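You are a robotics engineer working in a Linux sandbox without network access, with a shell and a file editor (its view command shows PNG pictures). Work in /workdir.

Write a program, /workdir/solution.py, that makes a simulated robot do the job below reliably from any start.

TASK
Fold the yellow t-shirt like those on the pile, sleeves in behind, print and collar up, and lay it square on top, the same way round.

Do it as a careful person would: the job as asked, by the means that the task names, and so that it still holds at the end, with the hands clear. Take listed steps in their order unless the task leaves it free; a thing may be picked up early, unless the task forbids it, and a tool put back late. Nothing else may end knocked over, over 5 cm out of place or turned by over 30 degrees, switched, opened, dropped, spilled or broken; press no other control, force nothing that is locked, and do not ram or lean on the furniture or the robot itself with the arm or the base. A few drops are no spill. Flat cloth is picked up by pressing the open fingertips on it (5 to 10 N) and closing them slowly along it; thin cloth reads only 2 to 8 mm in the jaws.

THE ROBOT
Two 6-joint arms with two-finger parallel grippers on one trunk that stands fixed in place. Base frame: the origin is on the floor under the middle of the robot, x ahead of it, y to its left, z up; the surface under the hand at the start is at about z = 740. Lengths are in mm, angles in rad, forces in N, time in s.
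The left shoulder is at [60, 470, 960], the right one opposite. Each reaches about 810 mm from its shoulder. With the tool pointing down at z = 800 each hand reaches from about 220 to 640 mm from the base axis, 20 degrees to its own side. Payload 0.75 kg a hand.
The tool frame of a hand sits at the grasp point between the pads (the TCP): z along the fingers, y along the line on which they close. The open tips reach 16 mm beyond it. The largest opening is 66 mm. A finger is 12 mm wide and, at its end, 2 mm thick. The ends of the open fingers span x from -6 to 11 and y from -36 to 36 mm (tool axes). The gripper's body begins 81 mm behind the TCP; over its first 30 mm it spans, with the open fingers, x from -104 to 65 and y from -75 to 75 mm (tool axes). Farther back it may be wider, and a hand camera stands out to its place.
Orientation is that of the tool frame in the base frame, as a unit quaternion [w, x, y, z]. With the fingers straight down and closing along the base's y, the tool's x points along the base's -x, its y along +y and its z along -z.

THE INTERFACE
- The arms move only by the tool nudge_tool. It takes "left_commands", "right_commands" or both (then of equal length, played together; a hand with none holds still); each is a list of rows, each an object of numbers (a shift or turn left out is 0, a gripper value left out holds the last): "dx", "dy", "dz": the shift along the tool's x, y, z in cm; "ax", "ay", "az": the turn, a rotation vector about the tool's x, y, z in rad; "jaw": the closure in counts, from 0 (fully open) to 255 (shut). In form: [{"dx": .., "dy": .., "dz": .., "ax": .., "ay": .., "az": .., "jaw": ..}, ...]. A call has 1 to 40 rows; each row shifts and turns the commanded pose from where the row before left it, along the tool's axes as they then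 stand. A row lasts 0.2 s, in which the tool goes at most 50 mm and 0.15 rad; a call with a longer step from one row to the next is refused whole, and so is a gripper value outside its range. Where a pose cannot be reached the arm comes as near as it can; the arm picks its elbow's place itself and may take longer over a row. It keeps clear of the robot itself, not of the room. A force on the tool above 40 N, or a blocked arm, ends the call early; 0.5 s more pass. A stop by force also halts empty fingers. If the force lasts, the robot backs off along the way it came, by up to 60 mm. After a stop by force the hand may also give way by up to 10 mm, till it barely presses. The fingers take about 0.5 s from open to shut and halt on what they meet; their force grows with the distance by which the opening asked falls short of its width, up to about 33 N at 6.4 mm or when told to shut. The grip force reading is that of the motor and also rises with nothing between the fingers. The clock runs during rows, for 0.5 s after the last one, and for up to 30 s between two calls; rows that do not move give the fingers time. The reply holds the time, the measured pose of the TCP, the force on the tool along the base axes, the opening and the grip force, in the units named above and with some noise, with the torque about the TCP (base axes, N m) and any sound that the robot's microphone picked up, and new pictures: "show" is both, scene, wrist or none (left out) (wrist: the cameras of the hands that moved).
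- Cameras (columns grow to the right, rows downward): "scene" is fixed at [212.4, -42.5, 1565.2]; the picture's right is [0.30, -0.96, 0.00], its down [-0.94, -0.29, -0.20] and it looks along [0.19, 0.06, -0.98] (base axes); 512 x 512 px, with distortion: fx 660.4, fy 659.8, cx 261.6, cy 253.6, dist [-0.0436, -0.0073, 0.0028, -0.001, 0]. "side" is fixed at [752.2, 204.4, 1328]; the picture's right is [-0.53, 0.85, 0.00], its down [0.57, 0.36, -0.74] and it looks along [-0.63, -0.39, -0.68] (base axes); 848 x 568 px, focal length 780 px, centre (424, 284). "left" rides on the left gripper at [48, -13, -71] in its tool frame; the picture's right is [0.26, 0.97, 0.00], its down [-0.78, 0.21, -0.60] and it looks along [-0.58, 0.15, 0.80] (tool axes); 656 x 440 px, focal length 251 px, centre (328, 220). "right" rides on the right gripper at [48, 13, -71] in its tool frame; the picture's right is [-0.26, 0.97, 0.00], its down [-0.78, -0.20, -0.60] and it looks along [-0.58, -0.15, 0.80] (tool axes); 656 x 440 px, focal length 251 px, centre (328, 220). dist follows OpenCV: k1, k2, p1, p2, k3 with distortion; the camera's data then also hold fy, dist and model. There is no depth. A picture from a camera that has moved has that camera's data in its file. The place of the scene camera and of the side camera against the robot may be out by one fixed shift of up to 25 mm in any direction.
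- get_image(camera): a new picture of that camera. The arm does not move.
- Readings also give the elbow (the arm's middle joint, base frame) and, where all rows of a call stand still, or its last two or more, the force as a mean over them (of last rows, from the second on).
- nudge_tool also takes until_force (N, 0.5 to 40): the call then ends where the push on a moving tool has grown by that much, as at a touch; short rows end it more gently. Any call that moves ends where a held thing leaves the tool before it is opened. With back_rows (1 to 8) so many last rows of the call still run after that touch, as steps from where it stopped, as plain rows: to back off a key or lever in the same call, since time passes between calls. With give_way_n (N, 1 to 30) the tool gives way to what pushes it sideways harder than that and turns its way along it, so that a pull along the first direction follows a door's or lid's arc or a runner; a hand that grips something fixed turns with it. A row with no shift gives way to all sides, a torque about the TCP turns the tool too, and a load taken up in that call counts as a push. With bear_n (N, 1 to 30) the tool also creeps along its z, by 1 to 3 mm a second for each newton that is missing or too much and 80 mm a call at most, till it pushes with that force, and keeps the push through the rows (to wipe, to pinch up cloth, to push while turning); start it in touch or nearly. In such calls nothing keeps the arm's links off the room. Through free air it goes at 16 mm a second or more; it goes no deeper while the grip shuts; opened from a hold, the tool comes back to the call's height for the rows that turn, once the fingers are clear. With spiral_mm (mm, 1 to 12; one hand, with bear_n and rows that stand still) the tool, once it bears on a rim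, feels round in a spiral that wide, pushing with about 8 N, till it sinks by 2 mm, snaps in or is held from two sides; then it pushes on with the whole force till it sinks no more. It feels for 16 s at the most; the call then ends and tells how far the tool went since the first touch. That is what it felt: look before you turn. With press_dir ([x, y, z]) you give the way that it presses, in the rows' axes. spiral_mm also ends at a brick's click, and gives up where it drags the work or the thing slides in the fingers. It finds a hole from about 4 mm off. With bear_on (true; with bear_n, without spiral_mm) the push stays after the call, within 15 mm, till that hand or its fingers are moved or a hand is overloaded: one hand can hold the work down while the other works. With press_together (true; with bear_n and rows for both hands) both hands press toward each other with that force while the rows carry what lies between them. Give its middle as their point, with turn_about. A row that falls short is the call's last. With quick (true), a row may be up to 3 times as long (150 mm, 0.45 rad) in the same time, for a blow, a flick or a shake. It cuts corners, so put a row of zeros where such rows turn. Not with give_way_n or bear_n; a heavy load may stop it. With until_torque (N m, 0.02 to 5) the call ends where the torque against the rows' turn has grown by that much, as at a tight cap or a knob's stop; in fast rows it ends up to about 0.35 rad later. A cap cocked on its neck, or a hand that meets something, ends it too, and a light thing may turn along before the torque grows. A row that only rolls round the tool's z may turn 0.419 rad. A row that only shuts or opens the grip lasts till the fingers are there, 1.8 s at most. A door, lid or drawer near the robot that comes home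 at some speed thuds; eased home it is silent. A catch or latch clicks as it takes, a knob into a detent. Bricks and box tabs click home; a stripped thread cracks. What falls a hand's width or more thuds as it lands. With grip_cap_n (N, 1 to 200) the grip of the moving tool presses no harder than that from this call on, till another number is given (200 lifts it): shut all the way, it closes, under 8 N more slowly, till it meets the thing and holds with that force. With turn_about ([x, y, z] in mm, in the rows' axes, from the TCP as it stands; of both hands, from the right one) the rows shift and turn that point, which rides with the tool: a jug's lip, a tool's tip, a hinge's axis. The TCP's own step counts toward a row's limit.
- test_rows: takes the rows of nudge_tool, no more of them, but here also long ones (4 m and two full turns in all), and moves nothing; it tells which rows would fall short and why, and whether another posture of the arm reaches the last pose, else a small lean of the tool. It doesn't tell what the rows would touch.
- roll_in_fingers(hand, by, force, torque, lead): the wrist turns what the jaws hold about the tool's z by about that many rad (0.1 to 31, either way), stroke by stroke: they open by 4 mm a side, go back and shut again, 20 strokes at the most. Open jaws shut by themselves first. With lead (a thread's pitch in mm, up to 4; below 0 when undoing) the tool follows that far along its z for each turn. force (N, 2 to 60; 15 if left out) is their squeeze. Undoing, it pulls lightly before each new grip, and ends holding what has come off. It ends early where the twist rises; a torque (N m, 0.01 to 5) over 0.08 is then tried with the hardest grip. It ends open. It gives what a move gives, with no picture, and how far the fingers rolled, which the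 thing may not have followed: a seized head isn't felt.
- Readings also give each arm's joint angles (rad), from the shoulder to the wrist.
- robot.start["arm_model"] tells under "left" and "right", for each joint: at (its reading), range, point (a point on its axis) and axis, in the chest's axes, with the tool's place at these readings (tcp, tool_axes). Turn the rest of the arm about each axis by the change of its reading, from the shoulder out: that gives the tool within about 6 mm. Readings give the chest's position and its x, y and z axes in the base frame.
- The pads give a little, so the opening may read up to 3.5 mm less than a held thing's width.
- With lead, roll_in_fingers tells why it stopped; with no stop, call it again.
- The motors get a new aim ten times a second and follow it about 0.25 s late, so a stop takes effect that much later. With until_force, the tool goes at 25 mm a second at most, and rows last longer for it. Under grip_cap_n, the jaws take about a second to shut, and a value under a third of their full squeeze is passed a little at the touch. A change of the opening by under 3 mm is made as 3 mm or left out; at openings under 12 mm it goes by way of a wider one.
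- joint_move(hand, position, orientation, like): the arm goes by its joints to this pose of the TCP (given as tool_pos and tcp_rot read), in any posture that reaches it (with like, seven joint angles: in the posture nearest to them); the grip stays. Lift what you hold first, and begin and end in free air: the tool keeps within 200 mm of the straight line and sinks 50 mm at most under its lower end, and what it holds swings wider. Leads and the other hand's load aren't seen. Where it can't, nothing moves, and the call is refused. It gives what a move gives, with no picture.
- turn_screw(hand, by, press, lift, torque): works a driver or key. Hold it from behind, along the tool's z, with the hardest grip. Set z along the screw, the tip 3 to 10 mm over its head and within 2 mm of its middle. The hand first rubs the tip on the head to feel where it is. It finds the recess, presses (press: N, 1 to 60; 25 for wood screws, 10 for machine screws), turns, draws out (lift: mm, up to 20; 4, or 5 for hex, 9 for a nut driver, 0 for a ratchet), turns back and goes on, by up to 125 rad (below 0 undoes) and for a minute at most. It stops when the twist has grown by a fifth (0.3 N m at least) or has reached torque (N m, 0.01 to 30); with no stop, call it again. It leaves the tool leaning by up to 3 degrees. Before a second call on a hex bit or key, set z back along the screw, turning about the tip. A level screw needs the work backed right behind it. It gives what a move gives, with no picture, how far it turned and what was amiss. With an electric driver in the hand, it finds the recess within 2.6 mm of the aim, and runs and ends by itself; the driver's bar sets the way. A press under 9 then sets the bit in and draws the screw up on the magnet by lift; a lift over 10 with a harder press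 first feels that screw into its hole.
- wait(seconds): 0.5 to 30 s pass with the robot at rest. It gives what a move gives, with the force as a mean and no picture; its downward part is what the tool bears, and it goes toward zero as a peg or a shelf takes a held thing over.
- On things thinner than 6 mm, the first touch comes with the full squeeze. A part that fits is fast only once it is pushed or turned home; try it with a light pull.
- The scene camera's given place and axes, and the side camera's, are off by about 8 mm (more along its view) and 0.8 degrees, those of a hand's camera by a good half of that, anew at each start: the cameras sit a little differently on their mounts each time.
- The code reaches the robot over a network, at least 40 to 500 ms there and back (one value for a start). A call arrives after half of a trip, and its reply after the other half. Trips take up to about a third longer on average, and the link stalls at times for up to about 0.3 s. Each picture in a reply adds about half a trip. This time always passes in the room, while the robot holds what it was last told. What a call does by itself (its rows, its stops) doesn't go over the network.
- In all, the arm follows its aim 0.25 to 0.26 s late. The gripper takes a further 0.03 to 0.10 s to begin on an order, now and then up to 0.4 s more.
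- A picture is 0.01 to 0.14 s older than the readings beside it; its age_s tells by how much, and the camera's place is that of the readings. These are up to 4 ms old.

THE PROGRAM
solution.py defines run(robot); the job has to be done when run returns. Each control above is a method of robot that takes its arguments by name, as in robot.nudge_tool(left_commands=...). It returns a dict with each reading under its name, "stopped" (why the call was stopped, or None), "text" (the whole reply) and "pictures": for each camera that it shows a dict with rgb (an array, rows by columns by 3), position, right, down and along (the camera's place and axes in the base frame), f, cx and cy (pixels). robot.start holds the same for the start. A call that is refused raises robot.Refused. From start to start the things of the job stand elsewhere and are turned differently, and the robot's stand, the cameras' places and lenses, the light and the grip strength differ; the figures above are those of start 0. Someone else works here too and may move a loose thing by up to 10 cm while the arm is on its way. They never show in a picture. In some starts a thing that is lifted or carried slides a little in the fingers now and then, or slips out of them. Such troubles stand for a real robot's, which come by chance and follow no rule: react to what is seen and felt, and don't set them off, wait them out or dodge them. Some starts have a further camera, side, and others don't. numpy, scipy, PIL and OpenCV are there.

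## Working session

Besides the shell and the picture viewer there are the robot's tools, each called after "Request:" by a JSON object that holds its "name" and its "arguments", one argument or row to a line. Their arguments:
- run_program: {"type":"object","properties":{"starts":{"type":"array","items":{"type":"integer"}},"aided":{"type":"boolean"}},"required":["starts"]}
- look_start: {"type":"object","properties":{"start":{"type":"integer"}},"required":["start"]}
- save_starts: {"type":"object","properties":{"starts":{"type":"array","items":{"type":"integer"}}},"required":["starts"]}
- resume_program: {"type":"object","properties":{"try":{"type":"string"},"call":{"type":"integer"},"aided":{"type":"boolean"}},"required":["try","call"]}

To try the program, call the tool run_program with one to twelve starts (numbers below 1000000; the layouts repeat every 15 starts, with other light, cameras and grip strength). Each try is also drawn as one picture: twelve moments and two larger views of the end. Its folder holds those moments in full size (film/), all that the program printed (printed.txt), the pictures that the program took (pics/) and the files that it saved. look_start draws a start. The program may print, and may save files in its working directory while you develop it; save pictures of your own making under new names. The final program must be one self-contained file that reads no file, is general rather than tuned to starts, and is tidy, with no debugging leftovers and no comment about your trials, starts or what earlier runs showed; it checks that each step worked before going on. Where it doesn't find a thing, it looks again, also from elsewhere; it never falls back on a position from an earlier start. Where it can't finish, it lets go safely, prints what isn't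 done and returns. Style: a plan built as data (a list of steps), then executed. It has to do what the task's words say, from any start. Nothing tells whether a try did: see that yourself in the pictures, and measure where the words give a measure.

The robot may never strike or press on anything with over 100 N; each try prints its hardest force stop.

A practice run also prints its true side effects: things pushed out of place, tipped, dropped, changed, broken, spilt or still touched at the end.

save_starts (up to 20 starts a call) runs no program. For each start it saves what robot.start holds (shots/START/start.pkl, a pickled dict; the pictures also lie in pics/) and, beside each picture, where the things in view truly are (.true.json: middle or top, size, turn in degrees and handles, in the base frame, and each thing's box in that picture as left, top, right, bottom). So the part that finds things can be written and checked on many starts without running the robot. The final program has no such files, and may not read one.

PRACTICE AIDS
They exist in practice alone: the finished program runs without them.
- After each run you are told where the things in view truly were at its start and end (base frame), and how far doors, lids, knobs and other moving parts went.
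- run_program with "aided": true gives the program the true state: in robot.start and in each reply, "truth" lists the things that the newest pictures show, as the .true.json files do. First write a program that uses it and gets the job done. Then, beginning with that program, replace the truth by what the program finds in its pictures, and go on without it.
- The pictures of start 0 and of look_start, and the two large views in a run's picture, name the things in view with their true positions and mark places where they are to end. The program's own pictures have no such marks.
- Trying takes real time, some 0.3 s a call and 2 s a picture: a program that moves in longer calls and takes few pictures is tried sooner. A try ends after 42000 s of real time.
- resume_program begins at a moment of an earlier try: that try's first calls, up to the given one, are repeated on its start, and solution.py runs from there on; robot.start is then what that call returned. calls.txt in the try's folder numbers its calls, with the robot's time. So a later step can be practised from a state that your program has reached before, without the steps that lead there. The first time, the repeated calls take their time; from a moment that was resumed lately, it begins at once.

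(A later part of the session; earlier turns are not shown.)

View /workdir/tmp/m.png

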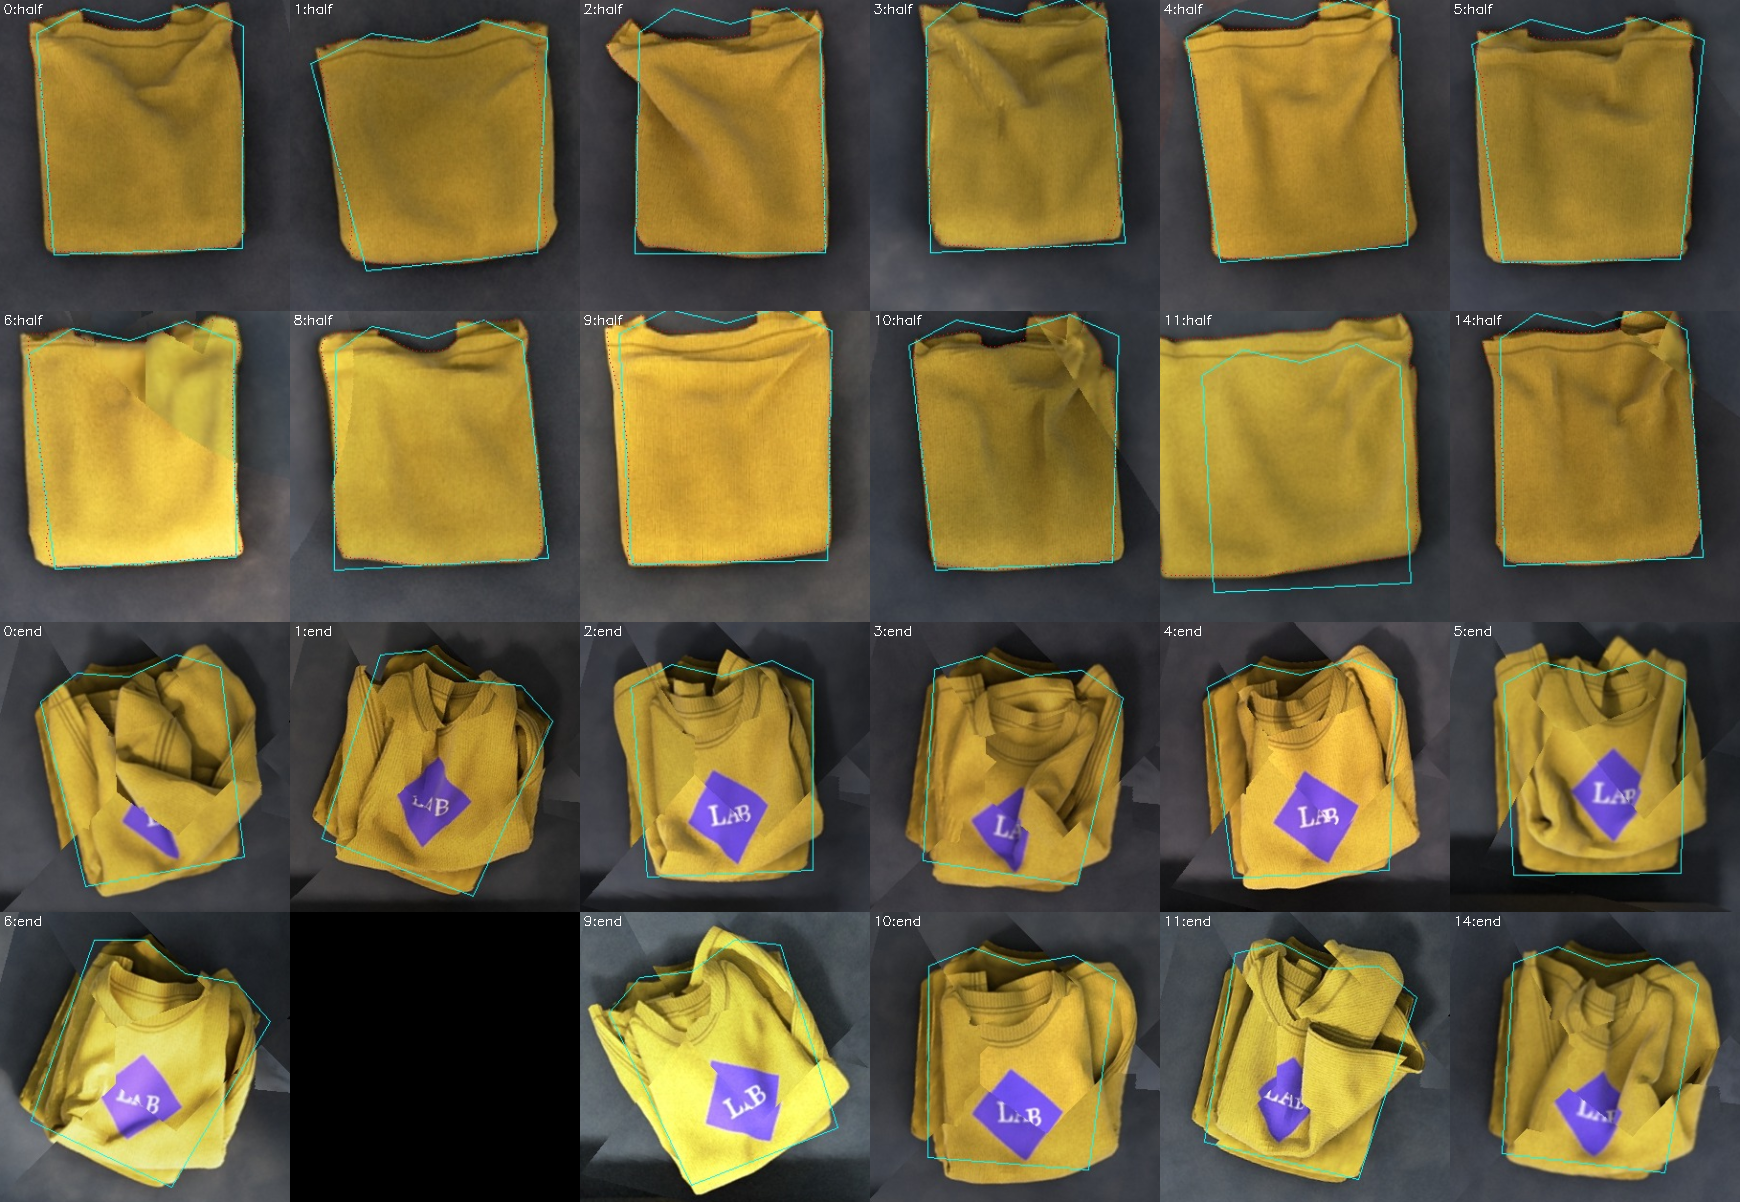

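```bash
cd /workdir; ls; ls runs | head -50; cat mk.sh; wc -l src/*.py dev/*.py; cat dev/e10.py
```

```text
dev
mk.sh
pics
runs
shots
solution.py
src
start0
tmp
002_start0
003_start0
003_start7
003_start9
004_start0
004_start10
004_start11
004_start12
004_start13
004_start14
004_start3
004_start4
004_start7
004_start8
005_start0
005_start11
005_start12
005_start13
005_start4
005_start7
005_start8
005_start9
006_start0
006_start1
006_start10
006_start11
006_start12
006_start14
006_start2
006_start3
006_start4
006_start8
006_start9
007_start0
007_start10
007_start4
007_start5
007_start6
007_start9
008_start0
008_start1
008_start10
008_start11
008_start14
008_start2
008_start3
008_start4
008_start5
008_start6
008_start8
#!/bin/sh
cd /workdir && cat src/a_geometry.py src/b_vision.py src/c_body.py dev/harness.py "$@" > solution.py
   246 src/a_geometry.py
   234 src/b_vision.py
   214 src/c_body.py
     6 dev/cal.py
    10 dev/dumped.py
    28 dev/e1.py
    93 dev/e10.py
    33 dev/e2.py
    36 dev/e3.py
    35 dev/e4.py
    33 dev/e5.py
    39 dev/e6.py
    58 dev/e7.py
    22 dev/e8.py
    20 dev/e9.py
    49 dev/fake.py
    51 dev/fe.py
    28 dev/fem.py
    15 dev/fem2.py
    48 dev/fit1.py
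    26 dev/fit2.py
    36 dev/fit3.py
    25 dev/fit4.py
    54 dev/harness.py
    18 dev/k1.py
    15 dev/k2.py
    96 dev/lib0.py
   121 dev/lib1.py
    13 dev/mont.py
    19 dev/sheet.py
    25 dev/util.py
  1746 total
TURN=[{'right':(35,-135),'left':(315,195)},{'right':(30,-60),'left':(380,130)},{'right':(30,-100),'left':(355,155)}]
KEYS='turn pos out dip h tilt hopen hout hdip hlean fopen fout fdip'.split()
VAR={0:(0,.6,10,5,8,30,32,10,8,22,40,8,12),1:(1,.6,10,5,14,30,32,10,8,22,52,8,12),2:(2,.6,10,5,8,42,32,10,8,16,40,14,12),3:(0,.7,10,5,8,30,38,10,8,16,52,14,20),
     4:(1,.5,10,5,8,30,38,10,8,22,40,8,20),5:(2,.6,12,5,8,20,28,10,8,16,32,8,12),6:(0,.6,12,8,8,30,32,10,12,22,46,8,8),8:(1,.7,10,5,4,42,32,10,8,16,46,10,28),
     9:(2,.6,10,5,4,30,32,8,5,16,40,10,12),10:(1,.6,8,5,8,30,32,10,8,22,60,10,15),11:(0,.7,12,3,14,42,28,8,8,16,34,10,20),14:(2,.6,10,5,8,30,32,10,8,22,46,10,15)}
def arc(start,way,span,radius,rise,tilt,n=18):
    out=[]
    for t in np.arange(1,n+1)/n:
        c=np.cos(np.pi*t); out.append(shifted(start,way*span*(1-c)/2,(.85*radius-4)*(.6*np.sin(np.pi*t)+.4*(1-abs(c)))+t*rise,-tilt*t*way))
    return out+out[-1:]
def grab(b,tag,polygon,F,make,top=CLOTH,least=1.2):
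    todo=list(make(F)); used={}
    for attempt in range(2):
        G=make(F); b.travel({h:b.grip_pose(h,G[h],815) for h in todo},clear=815); grips={}
        for h in todo:
            view=b.view(h); m=Map([view],G[h].edge,170,z=top,step=1.0); g=F.local(G[h].edge)
            L,ok=m.fit(polygon,F,g,lambda uv:np.linalg.norm(uv-g,axis=1)<100)
            log(tag,h,'local',L.world(g)-F.world(g),round(L.yaw-F.yaw,1),round(ok,2)); grips[h]=make(L)[h]; grips[h]=grips[h]._replace(outside=grips[h].outside-5*attempt)
            show(b,f'{tag}h_{h}',[view],G[h].edge,130,[L.world(polygon)],m=m,z=top)
        b.touched=lambda g:snap(b,tag+'0',*g); b.released=lambda g:snap(b,tag+'3',*g)
        b.pinch(grips,top); snap(b,tag+'1',*grips); used.update(grips)
        todo=[h for h in todo if b.arms[h].opening<least]
        if not todo: break
        print(tag,'missed',todo)
        if attempt==0: b.hold(todo,[30]); b.shift(todo,z=50)
    return used
def side_fold(b,F,sg,v,tag):
    m=np.array([1,sg]); cin=heading(CUFF_HIGH-CUFF_LOW)-90
    used=grab(b,tag,SHIRT,F,lambda F:{'left':Grip(F.world((CUFF_LOW+v['pos']*(CUFF_HIGH-CUFF_LOW))*m),F.yaw+sg*cin,v['out'],28,v['dip']),'right':Grip(F.world((HEM_CORNER+(11,0))*m),F.yaw-sg*90,v['out'],28,v['dip'])})
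    paths={}; way=unit(F.yaw-sg*90)
    for h,g in used.items():
        a=b.actual(h); D=F.local(g.edge+(28-g.outside)*unit(g.inward))[1]*sg-{'left':92,'right':90}[h]
        paths[h]=b.arms[h].eased_path(arc(a,way,2*D-8,D,v['h']+(10 if sg<0 and h=='left' else 0),v['tilt']))
    try: b.follow(paths)
    except Stopped: pass
    snap(b,tag+'2',*HANDS); b.let_go(HANDS)
def locate(b,F,tag,where=None):
    c=F.world(MIDDLE); views=b.look(c); m=Map(views,c,340); G,ok=m.fit(SHIRT,F,MIDDLE,where)
    log(tag,'frame',G.world(MIDDLE),round(G.yaw,1),round(ok,2)); show(b,tag,views,c,330,[G.world(SHIRT)],m=m); dump(b,tag,views,frame=(G.origin,G.yaw)); tlog(b,tag,G)
    return G
def measure(b,B,tag):
    c=B.middle(); views=b.look(c); m=Map(views,c,300,z=745); G=m.box(B._replace(frame=m.search(B.polygon(),B.middle_uv(),B.frame.yaw+np.arange(-15,16,3)))) or B
    log(tag,'box',G.frame.origin,round(G.frame.yaw,1),np.array(G[1:])); show(b,tag,views,c,260,[G.frame.world(G.polygon())],m=m,z=748); dump(b,tag,views,box=(G.frame.origin,G.frame.yaw,*G[1:])); tlog(b,tag,G.frame)
    return G
def half_fold(b,S,v):
    w=(S.width-S.flare)/2-22
    grab(b,'H',S.polygon(),S.frame,lambda F:{h:Grip(F.world((0,SIDE[h]*max(w,68))),F.yaw,v['hout'],v['hopen'],v['hdip'],v['hlean']) for h in HANDS},744)
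    way=unit(S.frame.yaw); paths={}; end=S.length-28-127
    for h in HANDS:
        a=b.actual(h); P=[(0,20),(0,45),(-5,70),(-20,95),(-40,118),(-55,132),(-67,140),(-45,150),(-15,160),(20,168),(55,173)]+[(85+(end-85)*np.sin(t),22+153*np.cos(t)*(.75+.25*np.cos(t))) for t in np.linspace(0,np.pi/2,11)]
        paths[h]=b.arms[h].eased_path([shifted(a,s*way,z,-way*v['hdip']*min(k/3,1)) for k,(s,z) in enumerate(P+P[-1:])])
    try:
        b.follow({h:p[:7] for h,p in paths.items()},piece=7); snap(b,'Hup','side'); b.follow({h:p[7:] for h,p in paths.items()})
    except Stopped: pass
    snap(b,'H2',*HANDS); b.let_go(HANDS)
def stack(b,P,pile,top,v):
    R='right'; arm=b.arms[R]; b.travel({'left':pose((330,380),1000,-90)})
    grab(b,'F',P.polygon(),P.frame,lambda F:{R:Grip(F.world((0,0)),F.yaw,v['fout'],v['fopen'],v['fdip'],0,-180)},749)
    a=b.actual(R); way=unit(P.frame.yaw); L=P.length-15; a[4:]=0
    b.follow({R:arm.eased_path([shifted(a,way*s,z,way*v['fdip']*max(1-k/3,0)) for k,(s,z) in enumerate([(0,10),(3,25),(10,45),(20,70),(35,100),(50,130),(65,160),(75,190),(82,220),(85,250),(85,280),(85,top+L+30-a[2])])])},piece=12,step=20)
    snap(b,'Fup','side',R); yaw=a[3]+180+wrap(pile.frame.yaw-P.frame.yaw); way=unit(pile.frame.yaw)
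    s1=(pile.length-P.length)/2+15
    while np.linalg.norm(pile.frame.world((s1,0))-arm.shoulder[:2])<174: s1+=2
    tilt=np.clip((np.linalg.norm(pile.frame.world((s1,0))-arm.shoulder[:2])-176)/2,0,20); log('lay',s1,tilt)
    at=lambda s,h,t=0:pose(pile.frame.world((s,0)),top+h,yaw,t*way)
    b.move({R:[arm.eased(at(s1+L+20,L+30))]*3},step=18); snap(b,'Fover','side',R)
    path=[at(s1+L+20,L+10),at(s1+L+10,L-6)]
    for t in np.linspace(.06,1,16):
        x,z=.65*t+.35*np.sin(t*np.pi/2),.65*(1-t)+.35*np.cos(t*np.pi/2); path.append(at(s1+(L+8)*(1-x),12+(L-20)*z,tilt*t))
    try: b.follow({R:arm.eased_path(path+path[-1:])})
    except Stopped: pass
    snap(b,'F2','side',R); b.let_go([R])
PILE_LOOK=[(0,-120,1060,90,5),(0,-120,1060,90,22),(110,0,1020,-150,10),(50,60,1040,-60,4)]
def run(robot):
    v=dict(zip(KEYS,VAR[layout(robot)])); log(v); b=Body(Spy(robot))
    views=b.look(np.array([440,40.])); F=Map(views,(450,40),460,step=4).search(SHIRT,MIDDLE,range(0,360,4)); c=F.world(MIDDLE)
    views+=b.look(c,LOOK_ROUND); F,ok=calibrate(views,b.arms,b.mounts,F)
    log('cal',F.world(MIDDLE),F.yaw,ok); tlog(b,'cal',F)
    views=b.look(np.array([400,-400.]),[(-100,0,1060,0,t) for t in (0,17,34)],['right']); pc=Map(views,(420,-420),300,800).print_middle()
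    views+=b.look(pc,PILE_LOOK,['right']); pile,top=top_of_pile([w for w in views if w.name=='right'],pc); log('pile',pile.middle(),pile.frame.yaw,pile[1:],top)
    F=locate(b,F,'start'); T=Frame.placing(MIDDLE,(497,max(100,pile.middle()[1]+420)),90); spots={h:np.array(p,float) for h,p in TURN[v['turn']].items()}; C=np.array([210,-45.]); d=spots['left']-spots['right']
    d=d/np.linalg.norm(d); al,be=np.linalg.solve(np.c_[d@F.axes,d@T.axes],T.world(C)-F.world(C)); mid=T.world(C-np.clip(be,-60,0)*d)
    b.slide([F,Frame.placing(C,mid,F.yaw),Frame.placing(C,mid,90),T],C,spots)
    F=locate(b,T,'turned')
    side_fold(b,F,1,v,'A'); F=locate(b,F,'foldA',lambda uv:uv[:,1]<30)
    T=Frame.placing(MIDDLE,(326,150),90); b.slide([F,T],MIDDLE,{'right':np.array([50,60.]),'left':np.array([400,55.])},746)
    F=locate(b,T,'slid',lambda uv:uv[:,1]<30)
    side_fold(b,F,-1,v,'B'); S=measure(b,Box(F,448,185,0),'foldB')
    T=Frame((284,5),3); b.slide([S.frame,T],MIDDLE,{'right':np.array([40,-50.]),'left':np.array([365,65.])},748)
    S=measure(b,S._replace(frame=T),'back'); half_fold(b,S,v)
    P=measure(b,Box(Frame(S.frame.world((88,0)),S.frame.yaw),225,S.width,0),'half'); stack(b,P,pile,top+4,v)
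    views=b.look(pile.middle()-(20,0),[(-100,0,1060,0,0),(-100,0,1060,0,17)]+PILE_LOOK,['right']); dump(b,'end',views,box=(pile.frame.origin,pile.frame.yaw,*pile[1:]),top=top); tlog(b,'end',pile.frame)
    show(b,'end',[w for w in views if w.name=='right'],pile.middle(),180,[pile.frame.world(pile.polygon())],z=top+15); snap(b,'last','side')
```

```bash
cd /workdir; cat src/a_geometry.py
```

```text
"""Fold the t-shirt that lies print down on the table and lay it on the pile.

Lengths are in mm and angles in degrees, in the robot's base frame. A hand's pose is the
array [x, y, z, yaw, tx, ty]: the point between the fingertips, the turn about the vertical
(the jaws close across it), and the way and angle by which the fingers point off the vertical.
"""
from collections import namedtuple

import cv2
import numpy as np
from scipy.optimize import least_squares
from scipy.spatial.transform import Rotation

HANDS = ("left", "right")
SIDE = {"left": 1, "right": -1}
UP = np.array([0.0, 0.0, 1.0])

TABLE = 740.0
CLOTH = TABLE + 2.5                 # top of the flat shirt
BEAM_FACE, BEAM_TOP = 175.0, 833.0  # the beam that carries the arms
TIP = 16.0                          # the fingertips beyond the TCP
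WRIST = 216.0                       # the wrist's centre behind the fingertips
REACH = 575.0                       # the wrist's centre from the shoulder, at the most
OPEN = 66.0
HULL = np.array([(x, y, z) for x in (-104, 65) for y in (-75, 75) for z in (-97, -130)]
                + [(x, y, -55) for x in (-20, 20) for y in (-70, 70)], float)


class Trouble(Exception):
    """A step cannot be brought to its end."""


# ---------------------------------------------------------------- geometry

def unit(angle):
    return np.array([np.cos(np.radians(angle)), np.sin(np.radians(angle))])


def heading(vector):
    return np.degrees(np.arctan2(vector[1], vector[0]))


def wrap(angle, period=360):
    return (angle + period / 2) % period - period / 2


def turn(vector):
    """Rotation matrix of a rotation vector in degrees."""
    return Rotation.from_rotvec(np.radians(vector)).as_matrix()


def pose(xy, z, yaw, tilt=(0, 0)):
    return np.array([xy[0], xy[1], z, yaw, tilt[0], tilt[1]], float)


def shifted(hand_pose, xy=(0, 0), z=0, tilt=(0, 0)):
    return hand_pose + pose(xy, z, 0, tilt)


def axes_of(hand_pose):
    _, _, _, yaw, tx, ty = hand_pose
    return turn([ty, -tx, 0]) @ turn([0, 0, yaw]) @ np.diag([-1.0, 1.0, -1.0])


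def mirrored(half):
    """A whole outline from its left half, which ends on the middle line."""
    return np.array(half + [(u, -v) for u, v in half[-2::-1]], float)


def signed_distance(points, polygon):
    edges = np.roll(polygon, -1, 0) - polygon
    offsets = points[:, None] - polygon
    along = np.clip((offsets * edges).sum(-1) / (edges ** 2).sum(-1), 0, 1)
    gaps = ((offsets - along[..., None] * edges) ** 2).sum(-1)
    k, i = gaps.argmin(1), np.arange(len(points))
    side = edges[k, 0] * offsets[i, k, 1] - edges[k, 1] * offsets[i, k, 0]
    return np.sqrt(gaps[i, k]) * np.where(side < 0, -1, 1)


def softened(errors, scale):
    """Residuals that stop growing beyond scale, so that stray points count little."""
    return errors / np.sqrt(scale ** 2 + errors ** 2)


def fitted_line(x, y):
    """Slope and offset of the line through the points, the farthest fifth left out."""
    line = np.polyfit(x, y, 1)
    for _ in range(3):
        gaps = np.abs(np.polyval(line, x) - y)
        kept = gaps <= np.percentile(gaps, 80)
        line = np.polyfit(x[kept], y[kept], 1)
    return line


class Frame:
    """Place and turn of a garment: u runs toward its collar, v to the left of that."""

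    def __init__(self, origin, yaw):
        self.origin, self.yaw = np.array(origin[:2], float), float(yaw)
        self.axes = np.array([unit(yaw), unit(yaw + 90)])

    @staticmethod
    def placing(uv, xy, yaw):
        return Frame(np.asarray(xy) - Frame((0, 0), yaw).world(uv), yaw)

    def world(self, uv):
        return self.origin + np.asarray(uv, float) @ self.axes

    def local(self, xy):
        return (np.asarray(xy)[..., :2] - self.origin) @ self.axes.T

    def moved(self, pivot, change):
        return Frame.placing(pivot, self.world(pivot) + change[:2], self.yaw + change[2])


class Box(namedtuple("Box", "frame length width flare")):
    """A folded garment, from the middle of the end opposite its collar. It is wider by flare at
    the collar than at that end."""

    def polygon(self):
        near, far = (self.width - self.flare) / 2, (self.width + self.flare) / 2
        return mirrored([(0, near), (self.length - 22, far), (self.length, 53), (self.length - 14, 0)])

    def middle_uv(self):
        return np.array([self.length / 2, 0])

    def middle(self):
        return self.frame.world(self.middle_uv())


# The flat t-shirt, from the middle of its hem.
HEM_CORNER, ARMPIT, CUFF_LOW, CUFF_HIGH = np.array([(0, 166.5), (264.5, 167), (249, 204), (342.5, 263.5)])
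SHIRT = mirrored([HEM_CORNER, ARMPIT, CUFF_LOW, CUFF_HIGH, (378.5, 207.5), (406, 157.5),
                  (443.5, 67.5), (455.5, 53.5), (443, 28), (440, 0)])
LENGTH = SHIRT[:, 0].max()
MIDDLE = np.array([LENGTH / 2, 0])
FOLDED = (222, 184)  # about the length and width of such a shirt when it is folded


# ---------------------------------------------------------------- arms

class Arm:
    """One arm's kinematics, with the offsets by which its joints differ from their readings."""

    JOINTS = [0, 1, 3, 4, 5, 6]

    def __init__(self, name, start):
        model, chest = start["arm_model"][name], np.array(start["chest position"])
        self.name = name
        self.points = np.array(model["point"])[self.JOINTS] + chest
        self.axes = np.array(model["axis"])[self.JOINTS]
        self.axes /= np.linalg.norm(self.axes, axis=1)[:, None]
        self.zero = np.array(model["at"])[self.JOINTS]
        self.tcp = np.array(model["tcp"]) + chest
        self.tool = Rotation.from_matrix(np.array(model["tool_axes"]).T).as_matrix()
        self.shoulder = self.points[1]
        self.offsets = np.zeros(6)
        self.read(start)
        self.command = self.joints

    def read(self, reply):
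        self.joints = np.array(reply[self.name + "_joint angles"])[self.JOINTS]
        self.opening = reply[self.name + "_opening"]
        self.push = reply[self.name + "_wrist_force"][2]

    def forward(self, joints):
        """The TCP, the tool's axes, and a point on each joint's axis with that axis."""
        rotation, shift, points, axes = np.eye(3), np.zeros(3), [], []
        steps = Rotation.from_rotvec(self.axes * (joints - self.zero)[:, None]).as_matrix()
        for point, axis, step in zip(self.points, self.axes, steps):
            points.append(rotation @ point + shift)
            axes.append(rotation @ axis)
            rotation = rotation @ step
            shift = points[-1] - rotation @ point
        return rotation @ self.tcp + shift, rotation @ self.tool, np.array(points), np.array(axes)

    def joints_for(self, hand_pose, near):
        """The joint readings, close to near, at which the hand truly has this pose."""
        wanted = axes_of(hand_pose)
        target, joints = hand_pose[:3] - TIP * wanted[:, 2], near + self.offsets
        for _ in range(20):
            tcp, tool, points, axes = self.forward(joints)
            error = np.r_[target - tcp, 300 * Rotation.from_matrix(wanted @ tool.T).as_rotvec()]
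            if np.abs(error).max() < 0.02:
                break
            jacobian = np.c_[np.cross(axes, tcp - points), 300 * axes].T
            joints = joints + np.linalg.solve(jacobian.T @ jacobian + 100 * np.eye(6), jacobian.T @ error)
        return joints - self.offsets

    def pose_at(self, joints):
        tcp, tool = self.forward(joints + self.offsets)[:2]
        tip, fingers = tcp + TIP * tool[:, 2], tool[:, 2]
        tilt = np.degrees(np.arccos(np.clip(-fingers[2], -1, 1))) * unit(heading(fingers))
        yaw = heading(turn([-tilt[1], tilt[0], 0]) @ -tool[:, 0])
        return pose(tip, tip[2], self.yaw_near(tip, yaw, 360), tilt)

    def actual(self):
        return self.pose_at(self.joints)

    def aim(self):
        return self.pose_at(self.command)

    def sink_aim(self, z):
        """Note that the aim has crept along the fingers to this height."""
        aim = self.aim()
        fingers = axes_of(aim)[:, 2]
        aim[:3] += fingers * (z - aim[2]) / fingers[2]
        self.command = self.joints_for(aim, self.command)

    def outward(self, xy):
        return heading(xy[:2] - self.shoulder[:2])

    def yaw_near(self, xy, yaw, period=180):
        """The equivalent yaw that rolls the wrist least."""
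        return self.outward(xy) + wrap(yaw - self.outward(xy), period)

    def shortfall(self, hand_pose):
        """By how much the pose is out of reach or too near the beam."""
        tool = axes_of(hand_pose)
        hull = hand_pose[:3] + HULL @ tool.T
        beam = np.minimum(BEAM_FACE + 18 - hull[:, 0], BEAM_TOP + 18 - hull[:, 2]).max()
        return max(np.linalg.norm(hand_pose[:3] - WRIST * tool[:, 2] - self.shoulder) - REACH, beam, 0)

    def eased(self, hand_pose, ways=None):
        """The pose, tilted as little as need be along one of the ways to be within reach and clear."""
        if not self.shortfall(hand_pose):
            return hand_pose
        options = [(angle, shifted(hand_pose, tilt=angle * unit(way)))
                   for angle in range(0, 47, 2) for way in ways or (self.outward(hand_pose), 180)]
        return min(options, key=lambda option: 0.6 * option[0] + self.shortfall(option[1]))[1]

    def eased_path(self, path, ways=None):
        """The same for a path, with the added tilt spread over its rows."""
        added = [self.eased(hand_pose, ways) - hand_pose for hand_pose in path]
        around = [slice(max(k - 2, 0), k + 3) for k in range(len(path))]
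        widened = [max(added[rows], key=np.linalg.norm) for rows in around]
        return [hand_pose + np.mean(widened[rows], 0) for hand_pose, rows in zip(path, around)]

    def balls(self):
        """Spheres (centre, radius) that cover the arm as it stands."""
        tcp, tool, points, _ = self.forward(self.joints + self.offsets)
        chain = [points[1], points[2], points[4], tcp - 110 * tool[:, 2]]
        links = [(a + (b - a) * t, 65) for a, b in zip(chain, chain[1:]) for t in np.linspace(0, 1, 6)]
        return links + [(tcp + tool @ (-20, 0, -105), 120), (tcp + tool @ (0, 0, -30), 65)]
```

```bash
cd /workdir; cat src/b_vision.py
```

```text
# ---------------------------------------------------------------- seeing

# What the open fingers hide from the left hand's camera, in focal lengths from its centre.
FINGERS = [np.array([(-1.4, -0.40), (-0.22, -0.40), (-0.21, -0.12), (-0.72, 0.9), (-1.4, 0.9)]),
           np.array([(0.23, -0.08), (0.29, -0.21), (0.45, -0.21), (1.4, 0.22), (1.4, 0.9), (0.40, 0.9)])]


def cloth_masks(rgb):
    """Where a picture shows yellow cloth, and where it shows the purple print."""
    red, green, blue = cv2.split(cv2.GaussianBlur(rgb.astype(np.float32), (0, 0), 0.8))
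    strength = np.minimum(red, 1.25 * green) - blue
    hue = (strength > np.maximum(0.3 * red, 30)) & (green > 0.58 * red) & (green < 1.2 * red)
    window = np.ones((7, 7), np.uint8)
    inside = cv2.erode(hue.astype(np.uint8), window) > 0
    yellow = inside | (hue & (strength > 0.5 * cv2.dilate(strength, window)))
    purple = (blue - green > np.maximum(0.3 * blue, 30)) & (red > green)
    return yellow.astype(np.uint8), purple.astype(np.uint8)


def borders(mask, unknown):
    """Points (column, row) on the outer borders of a mask, away from where it is unknown."""
    barred = cv2.dilate(unknown.astype(np.uint8), np.ones((7, 7), np.uint8),
                        borderType=cv2.BORDER_CONSTANT, borderValue=1)
    found = [np.zeros((0, 2))]
    for contour in cv2.findContours(mask.astype(np.uint8), cv2.RETR_EXTERNAL, cv2.CHAIN_APPROX_NONE)[0]:
        ring = contour[:, 0]
        if len(ring) > 60:
            along = np.roll(ring, -3, 0) - np.roll(ring, 3, 0)
            out = np.c_[-along[:, 1], along[:, 0]] / (np.linalg.norm(along, axis=1)[:, None] + 1e-9)
            smooth = sum(np.roll(ring, k, 0) for k in range(-2, 3)) / 5 + 0.5 * out
            found.append(smooth[barred[ring[:, 1], ring[:, 0]] == 0])
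    return np.vstack(found)


class View:
    """A picture, with its camera's place put right by the arm's offsets and the mount's."""

    def __init__(self, name, picture, arms, mount):
        self.name, self.mount, self.rgb = name, mount, picture["rgb"]
        self.arm = arms.get(name)
        self.joints = self.arm.joints if self.arm else None
        self.position = np.array(picture["position"], float)
        self.axes = np.array([picture["right"], picture["down"], picture["along"]], float).T
        self.focal = np.array([picture["f"], picture.get("fy", picture["f"])], float)
        self.centre = np.array([picture["cx"], picture["cy"]], float)
        self.lens = np.array(picture.get("dist", np.zeros(5)), float)
        self.yellow, self.purple = cloth_masks(self.rgb)
        self.hidden = np.zeros(self.yellow.shape, np.uint8)
        if self.arm:
            for finger in FINGERS:
                corners = finger * (SIDE[name], 1) * self.focal + self.centre
                cv2.fillPoly(self.hidden, [corners.astype(np.int32)], 1)
        for other in arms.values():
            if other is not self.arm:
                self.hide(other.balls())

    def hide(self, balls):
        position, axes = self.placed()
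        for centre, radius in balls:
            x, y, depth = (centre - position) @ axes
            if depth > radius and np.hypot(x, y) < 2 * depth:
                column, row = (np.array([x, y]) / depth * self.focal + self.centre).astype(int)
                size = self.focal[0] * radius * np.linalg.norm([x, y, depth]) / depth ** 2
                cv2.circle(self.hidden, (int(column), int(row)), int(size), 1, -1)

    def placed(self):
        position, axes = self.position, self.axes
        if self.arm:
            read_tcp, read_tool = self.arm.forward(self.joints)[:2]
            tcp, tool = self.arm.forward(self.joints + self.arm.offsets)[:2]
            position, axes = tcp + tool @ read_tool.T @ (position - read_tcp), tool @ read_tool.T @ axes
        return position + axes @ self.mount[:3], axes @ turn(self.mount[3:])

    def pixels(self, points):
        position, axes = self.placed()
        local = (points - position) @ axes
        x, y = np.moveaxis(local[..., :2] / np.maximum(local[..., 2:], 1), -1, 0)
        k1, k2, p1, p2, k3 = self.lens
        square = np.minimum(x * x + y * y, 1)
        gain = 1 + square * (k1 + square * (k2 + square * k3))
        bent = np.stack([x * gain + 2 * p1 * x * y + p2 * (square + 2 * x * x),
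                         y * gain + 2 * p2 * x * y + p1 * (square + 2 * y * y)], -1)
        return np.where(local[..., 2:] > 1, np.clip(bent * self.focal + self.centre, -9, 9999), -9)

    def rays(self, pixels):
        flat = ((pixels - self.centre) / self.focal).reshape(-1, 1, 2)
        return np.c_[cv2.undistortPoints(flat, np.eye(3), self.lens)[:, 0], np.ones(len(pixels))]

    def ground(self, rays, z):
        position, axes = self.placed()
        ways = rays @ axes.T
        return position[:2] + ways[:, :2] * ((z - position[2]) / np.minimum(ways[:, 2], -0.05))[:, None]

    def behind_beam(self, xy, z):
        position = self.placed()[0]
        share = (BEAM_TOP - z) / max(position[2] - z, 1)
        return xy[..., 0] + (position[0] - xy[..., 0]) * min(share, 1) < BEAM_FACE + 8


class Map:
    """What several views show on a level plane around a place, steep views counting most."""

    def __init__(self, views, centre, radius, z=CLOTH, step=2.0, share=0.5):
        self.step, self.corner = step, np.asarray(centre[:2]) - radius
        ticks = np.arange(0, 2 * radius, step)
        self.xy = self.corner + np.stack(np.meshgrid(ticks, ticks), -1)
        points = np.dstack([self.xy, np.full(self.xy.shape[:2], z)])
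        sums = np.zeros(self.xy.shape[:2] + (3,))
        for view in views:
            layers = np.dstack([view.yellow | view.purple, view.purple, 1 - view.hidden]).astype(np.float32)
            seen = cv2.remap(layers, view.pixels(points).astype(np.float32), None, cv2.INTER_LINEAR)
            sight = view.placed()[0] - points
            steep = sight[..., 2] / np.linalg.norm(sight, axis=-1)
            usable = (seen[..., 2] > 0.99) & (steep > 0.35) & ~view.behind_beam(self.xy, z)
            sums += seen * (usable * steep ** 8)[..., None]
        self.known = sums[..., 2] > 0
        self.cloth = sums[..., 0] > share * sums[..., 2]
        self.purple = sums[..., 1] / np.maximum(sums[..., 2], 1e-9)

    def drawn(self, polygon):
        mask = np.zeros(self.known.shape, np.uint8)
        cv2.fillPoly(mask, [np.round((polygon - self.corner) / self.step * 16).astype(np.int32)], 1, shift=4)
        return mask > 0

    def edge(self):
        return self.corner + self.step * borders(self.cloth, ~self.known)

    def search(self, polygon, pivot, yaws):
        """The frame in which the polygon, with bare table round it, matches best."""
        votes = np.where(self.cloth, 1.0, -0.6).astype(np.float32) * self.known
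        half = int(np.linalg.norm(polygon - pivot, axis=1).max() / self.step) + 10
        best = (-np.inf, None)
        for yaw in yaws:
            shape = np.zeros((2 * half + 1,) * 2, np.float32)
            corners = Frame.placing(pivot, (0, 0), yaw).world(polygon) / self.step + half
            cv2.fillPoly(shape, [np.round(corners).astype(np.int32)], 1)
            kernel = 2 * shape - cv2.dilate(shape, np.ones((2 * int(16 / self.step) + 1,) * 2))
            _, score, _, (column, row) = cv2.minMaxLoc(cv2.filter2D(votes, -1, kernel, borderType=cv2.BORDER_CONSTANT))
            if score > best[0]:
                best = (score, Frame.placing(pivot, self.xy[row, column], yaw))
        return best[1]

    def fit(self, polygon, frame, pivot, where=None):
        """The frame near this one that lays the polygon on the cloth's edge, and how much of the
        edge then lies on it. where(uv) picks the part of the edge that counts."""
        points, change = self.edge(), np.zeros(3)
        for scale in (12, 5, 2):
            local = frame.moved(pivot, change).local(points)
            used = points[(np.abs(signed_distance(local, polygon)) < 40) & (where(local) if where else True)]
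            if len(used) * self.step < 50:
                return frame, 0.0

            def gaps(x):
                return signed_distance(frame.moved(pivot, x).local(used), polygon)

            change = least_squares(lambda x: np.r_[softened(gaps(x), scale), x / (30, 30, 8)], change).x
        return frame.moved(pivot, change), np.mean(np.abs(gaps(change)) < 5)

    def box(self, guess):
        """The folded garment that lies about where the guess has it, or None if it is not seen."""
        points, (frame, length, width, _) = self.edge(), guess
        for slack in (45, 25):
            u, v = frame.local(points).T
            along, across = (u > 15) & (u < length - 55), np.abs(v) < width / 2 - 15
            parts = [along & (np.abs(v - side * width / 2) < slack) for side in (1, -1)]
            parts += [across & (np.abs(u - end) < slack) for end in (0, length - 10)]
            if min(map(np.count_nonzero, parts)) * self.step < 40:
                return None
            left, right = (fitted_line(u[part], v[part]) for part in parts[:2])
            near, far = np.median(u[parts[2]]), np.percentile(u[parts[3]], 94)
            middle, spread = (left + right) / 2, left - right
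            frame = Frame(frame.world((near, np.polyval(middle, near))), frame.yaw + np.degrees(middle[0]))
            length, width = far - near, np.polyval(spread, (near + far) / 2)
        return Box(frame, length, width, spread[0] * length)

    def print_middle(self):
        """The middle of the largest purple patch, or None."""
        count, _, stats, middles = cv2.connectedComponentsWithStats((self.purple > 0.5).astype(np.uint8))
        areas = stats[1:, cv2.CC_STAT_AREA] * self.step ** 2
        return self.corner + self.step * middles[1 + areas.argmax()] if count > 1 and areas.max() > 500 else None


def top_of_pile(views, near):
    """The box of the pile's top shirt and its height, at which the views agree about its print."""
    def sharpness(z):
        purple = Map(views, near, 110, z).purple
        return (purple ** 2).sum() / (purple.sum() + 1)

    top = max(range(765, 865, 3), key=sharpness)
    found = Map(views, near, 230, top - 8, share=0.85)
    mark = found.print_middle()
    if mark is None:
        return None, top
    guess = Box(None, *FOLDED, 0)
    frame = found.search(guess.polygon(), guess.middle_uv(), range(0, 180, 3))
    if frame.local(mark)[0] > guess.length / 2:
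        frame = Frame(frame.world((guess.length, 0)), wrap(frame.yaw + 180))
    return found.box(guess._replace(frame=frame)), top


def calibrate(views, arms, mounts, frame):
    """Fit the joints' offsets, the cameras' mounts and the shirt's frame to its outline in all
    the views. Gives the frame and the share of the outline's points that agree."""
    rays = []
    for view in views:
        pixels = borders(view.yellow, view.hidden)
        rays.append(view.rays(pixels[::len(pixels) // 120 + 1]) if len(pixels) else np.zeros((0, 3)))
    spread = np.r_[40, 40, 5, [1.2, 1.2, 1.2, 3, 2, 2] * 2,
                   np.ravel([[4.5] * 3 + [0.4] * 3 if name in arms else [14] * 3 + [0.7] * 3 for name in mounts])]

    def apply(x):
        for arm, offsets in zip(arms.values(), x[3:15].reshape(2, 6)):
            arm.offsets = np.radians(offsets)
        for mount, values in zip(mounts.values(), x[15:].reshape(-1, 6)):
            mount[:] = values
        return frame.moved(MIDDLE, x[:3])

    def gaps(x, chosen):
        shirt = apply(x)
        return signed_distance(shirt.local(np.vstack([v.ground(r, CLOTH) for v, r in zip(views, chosen)])), SHIRT)

    x = np.zeros(len(spread))
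    for scale in (25, 10, 4, 2):
        shirt, chosen = apply(x), []
        for view, ray in zip(views, rays):
            xy = view.ground(ray, CLOTH)
            near = np.abs(signed_distance(shirt.local(xy), SHIRT)) < 20 + 2 * scale
            chosen.append(ray[near & ~view.behind_beam(xy, CLOTH)])
        x = least_squares(lambda x: np.r_[0.6 * softened(gaps(x, chosen), scale), x / spread], x,
                          x_scale=spread, ftol=1e-3, max_nfev=15).x
    agreeing = np.mean(np.abs(gaps(x, chosen)) < 4)
    return apply(x), agreeing
```

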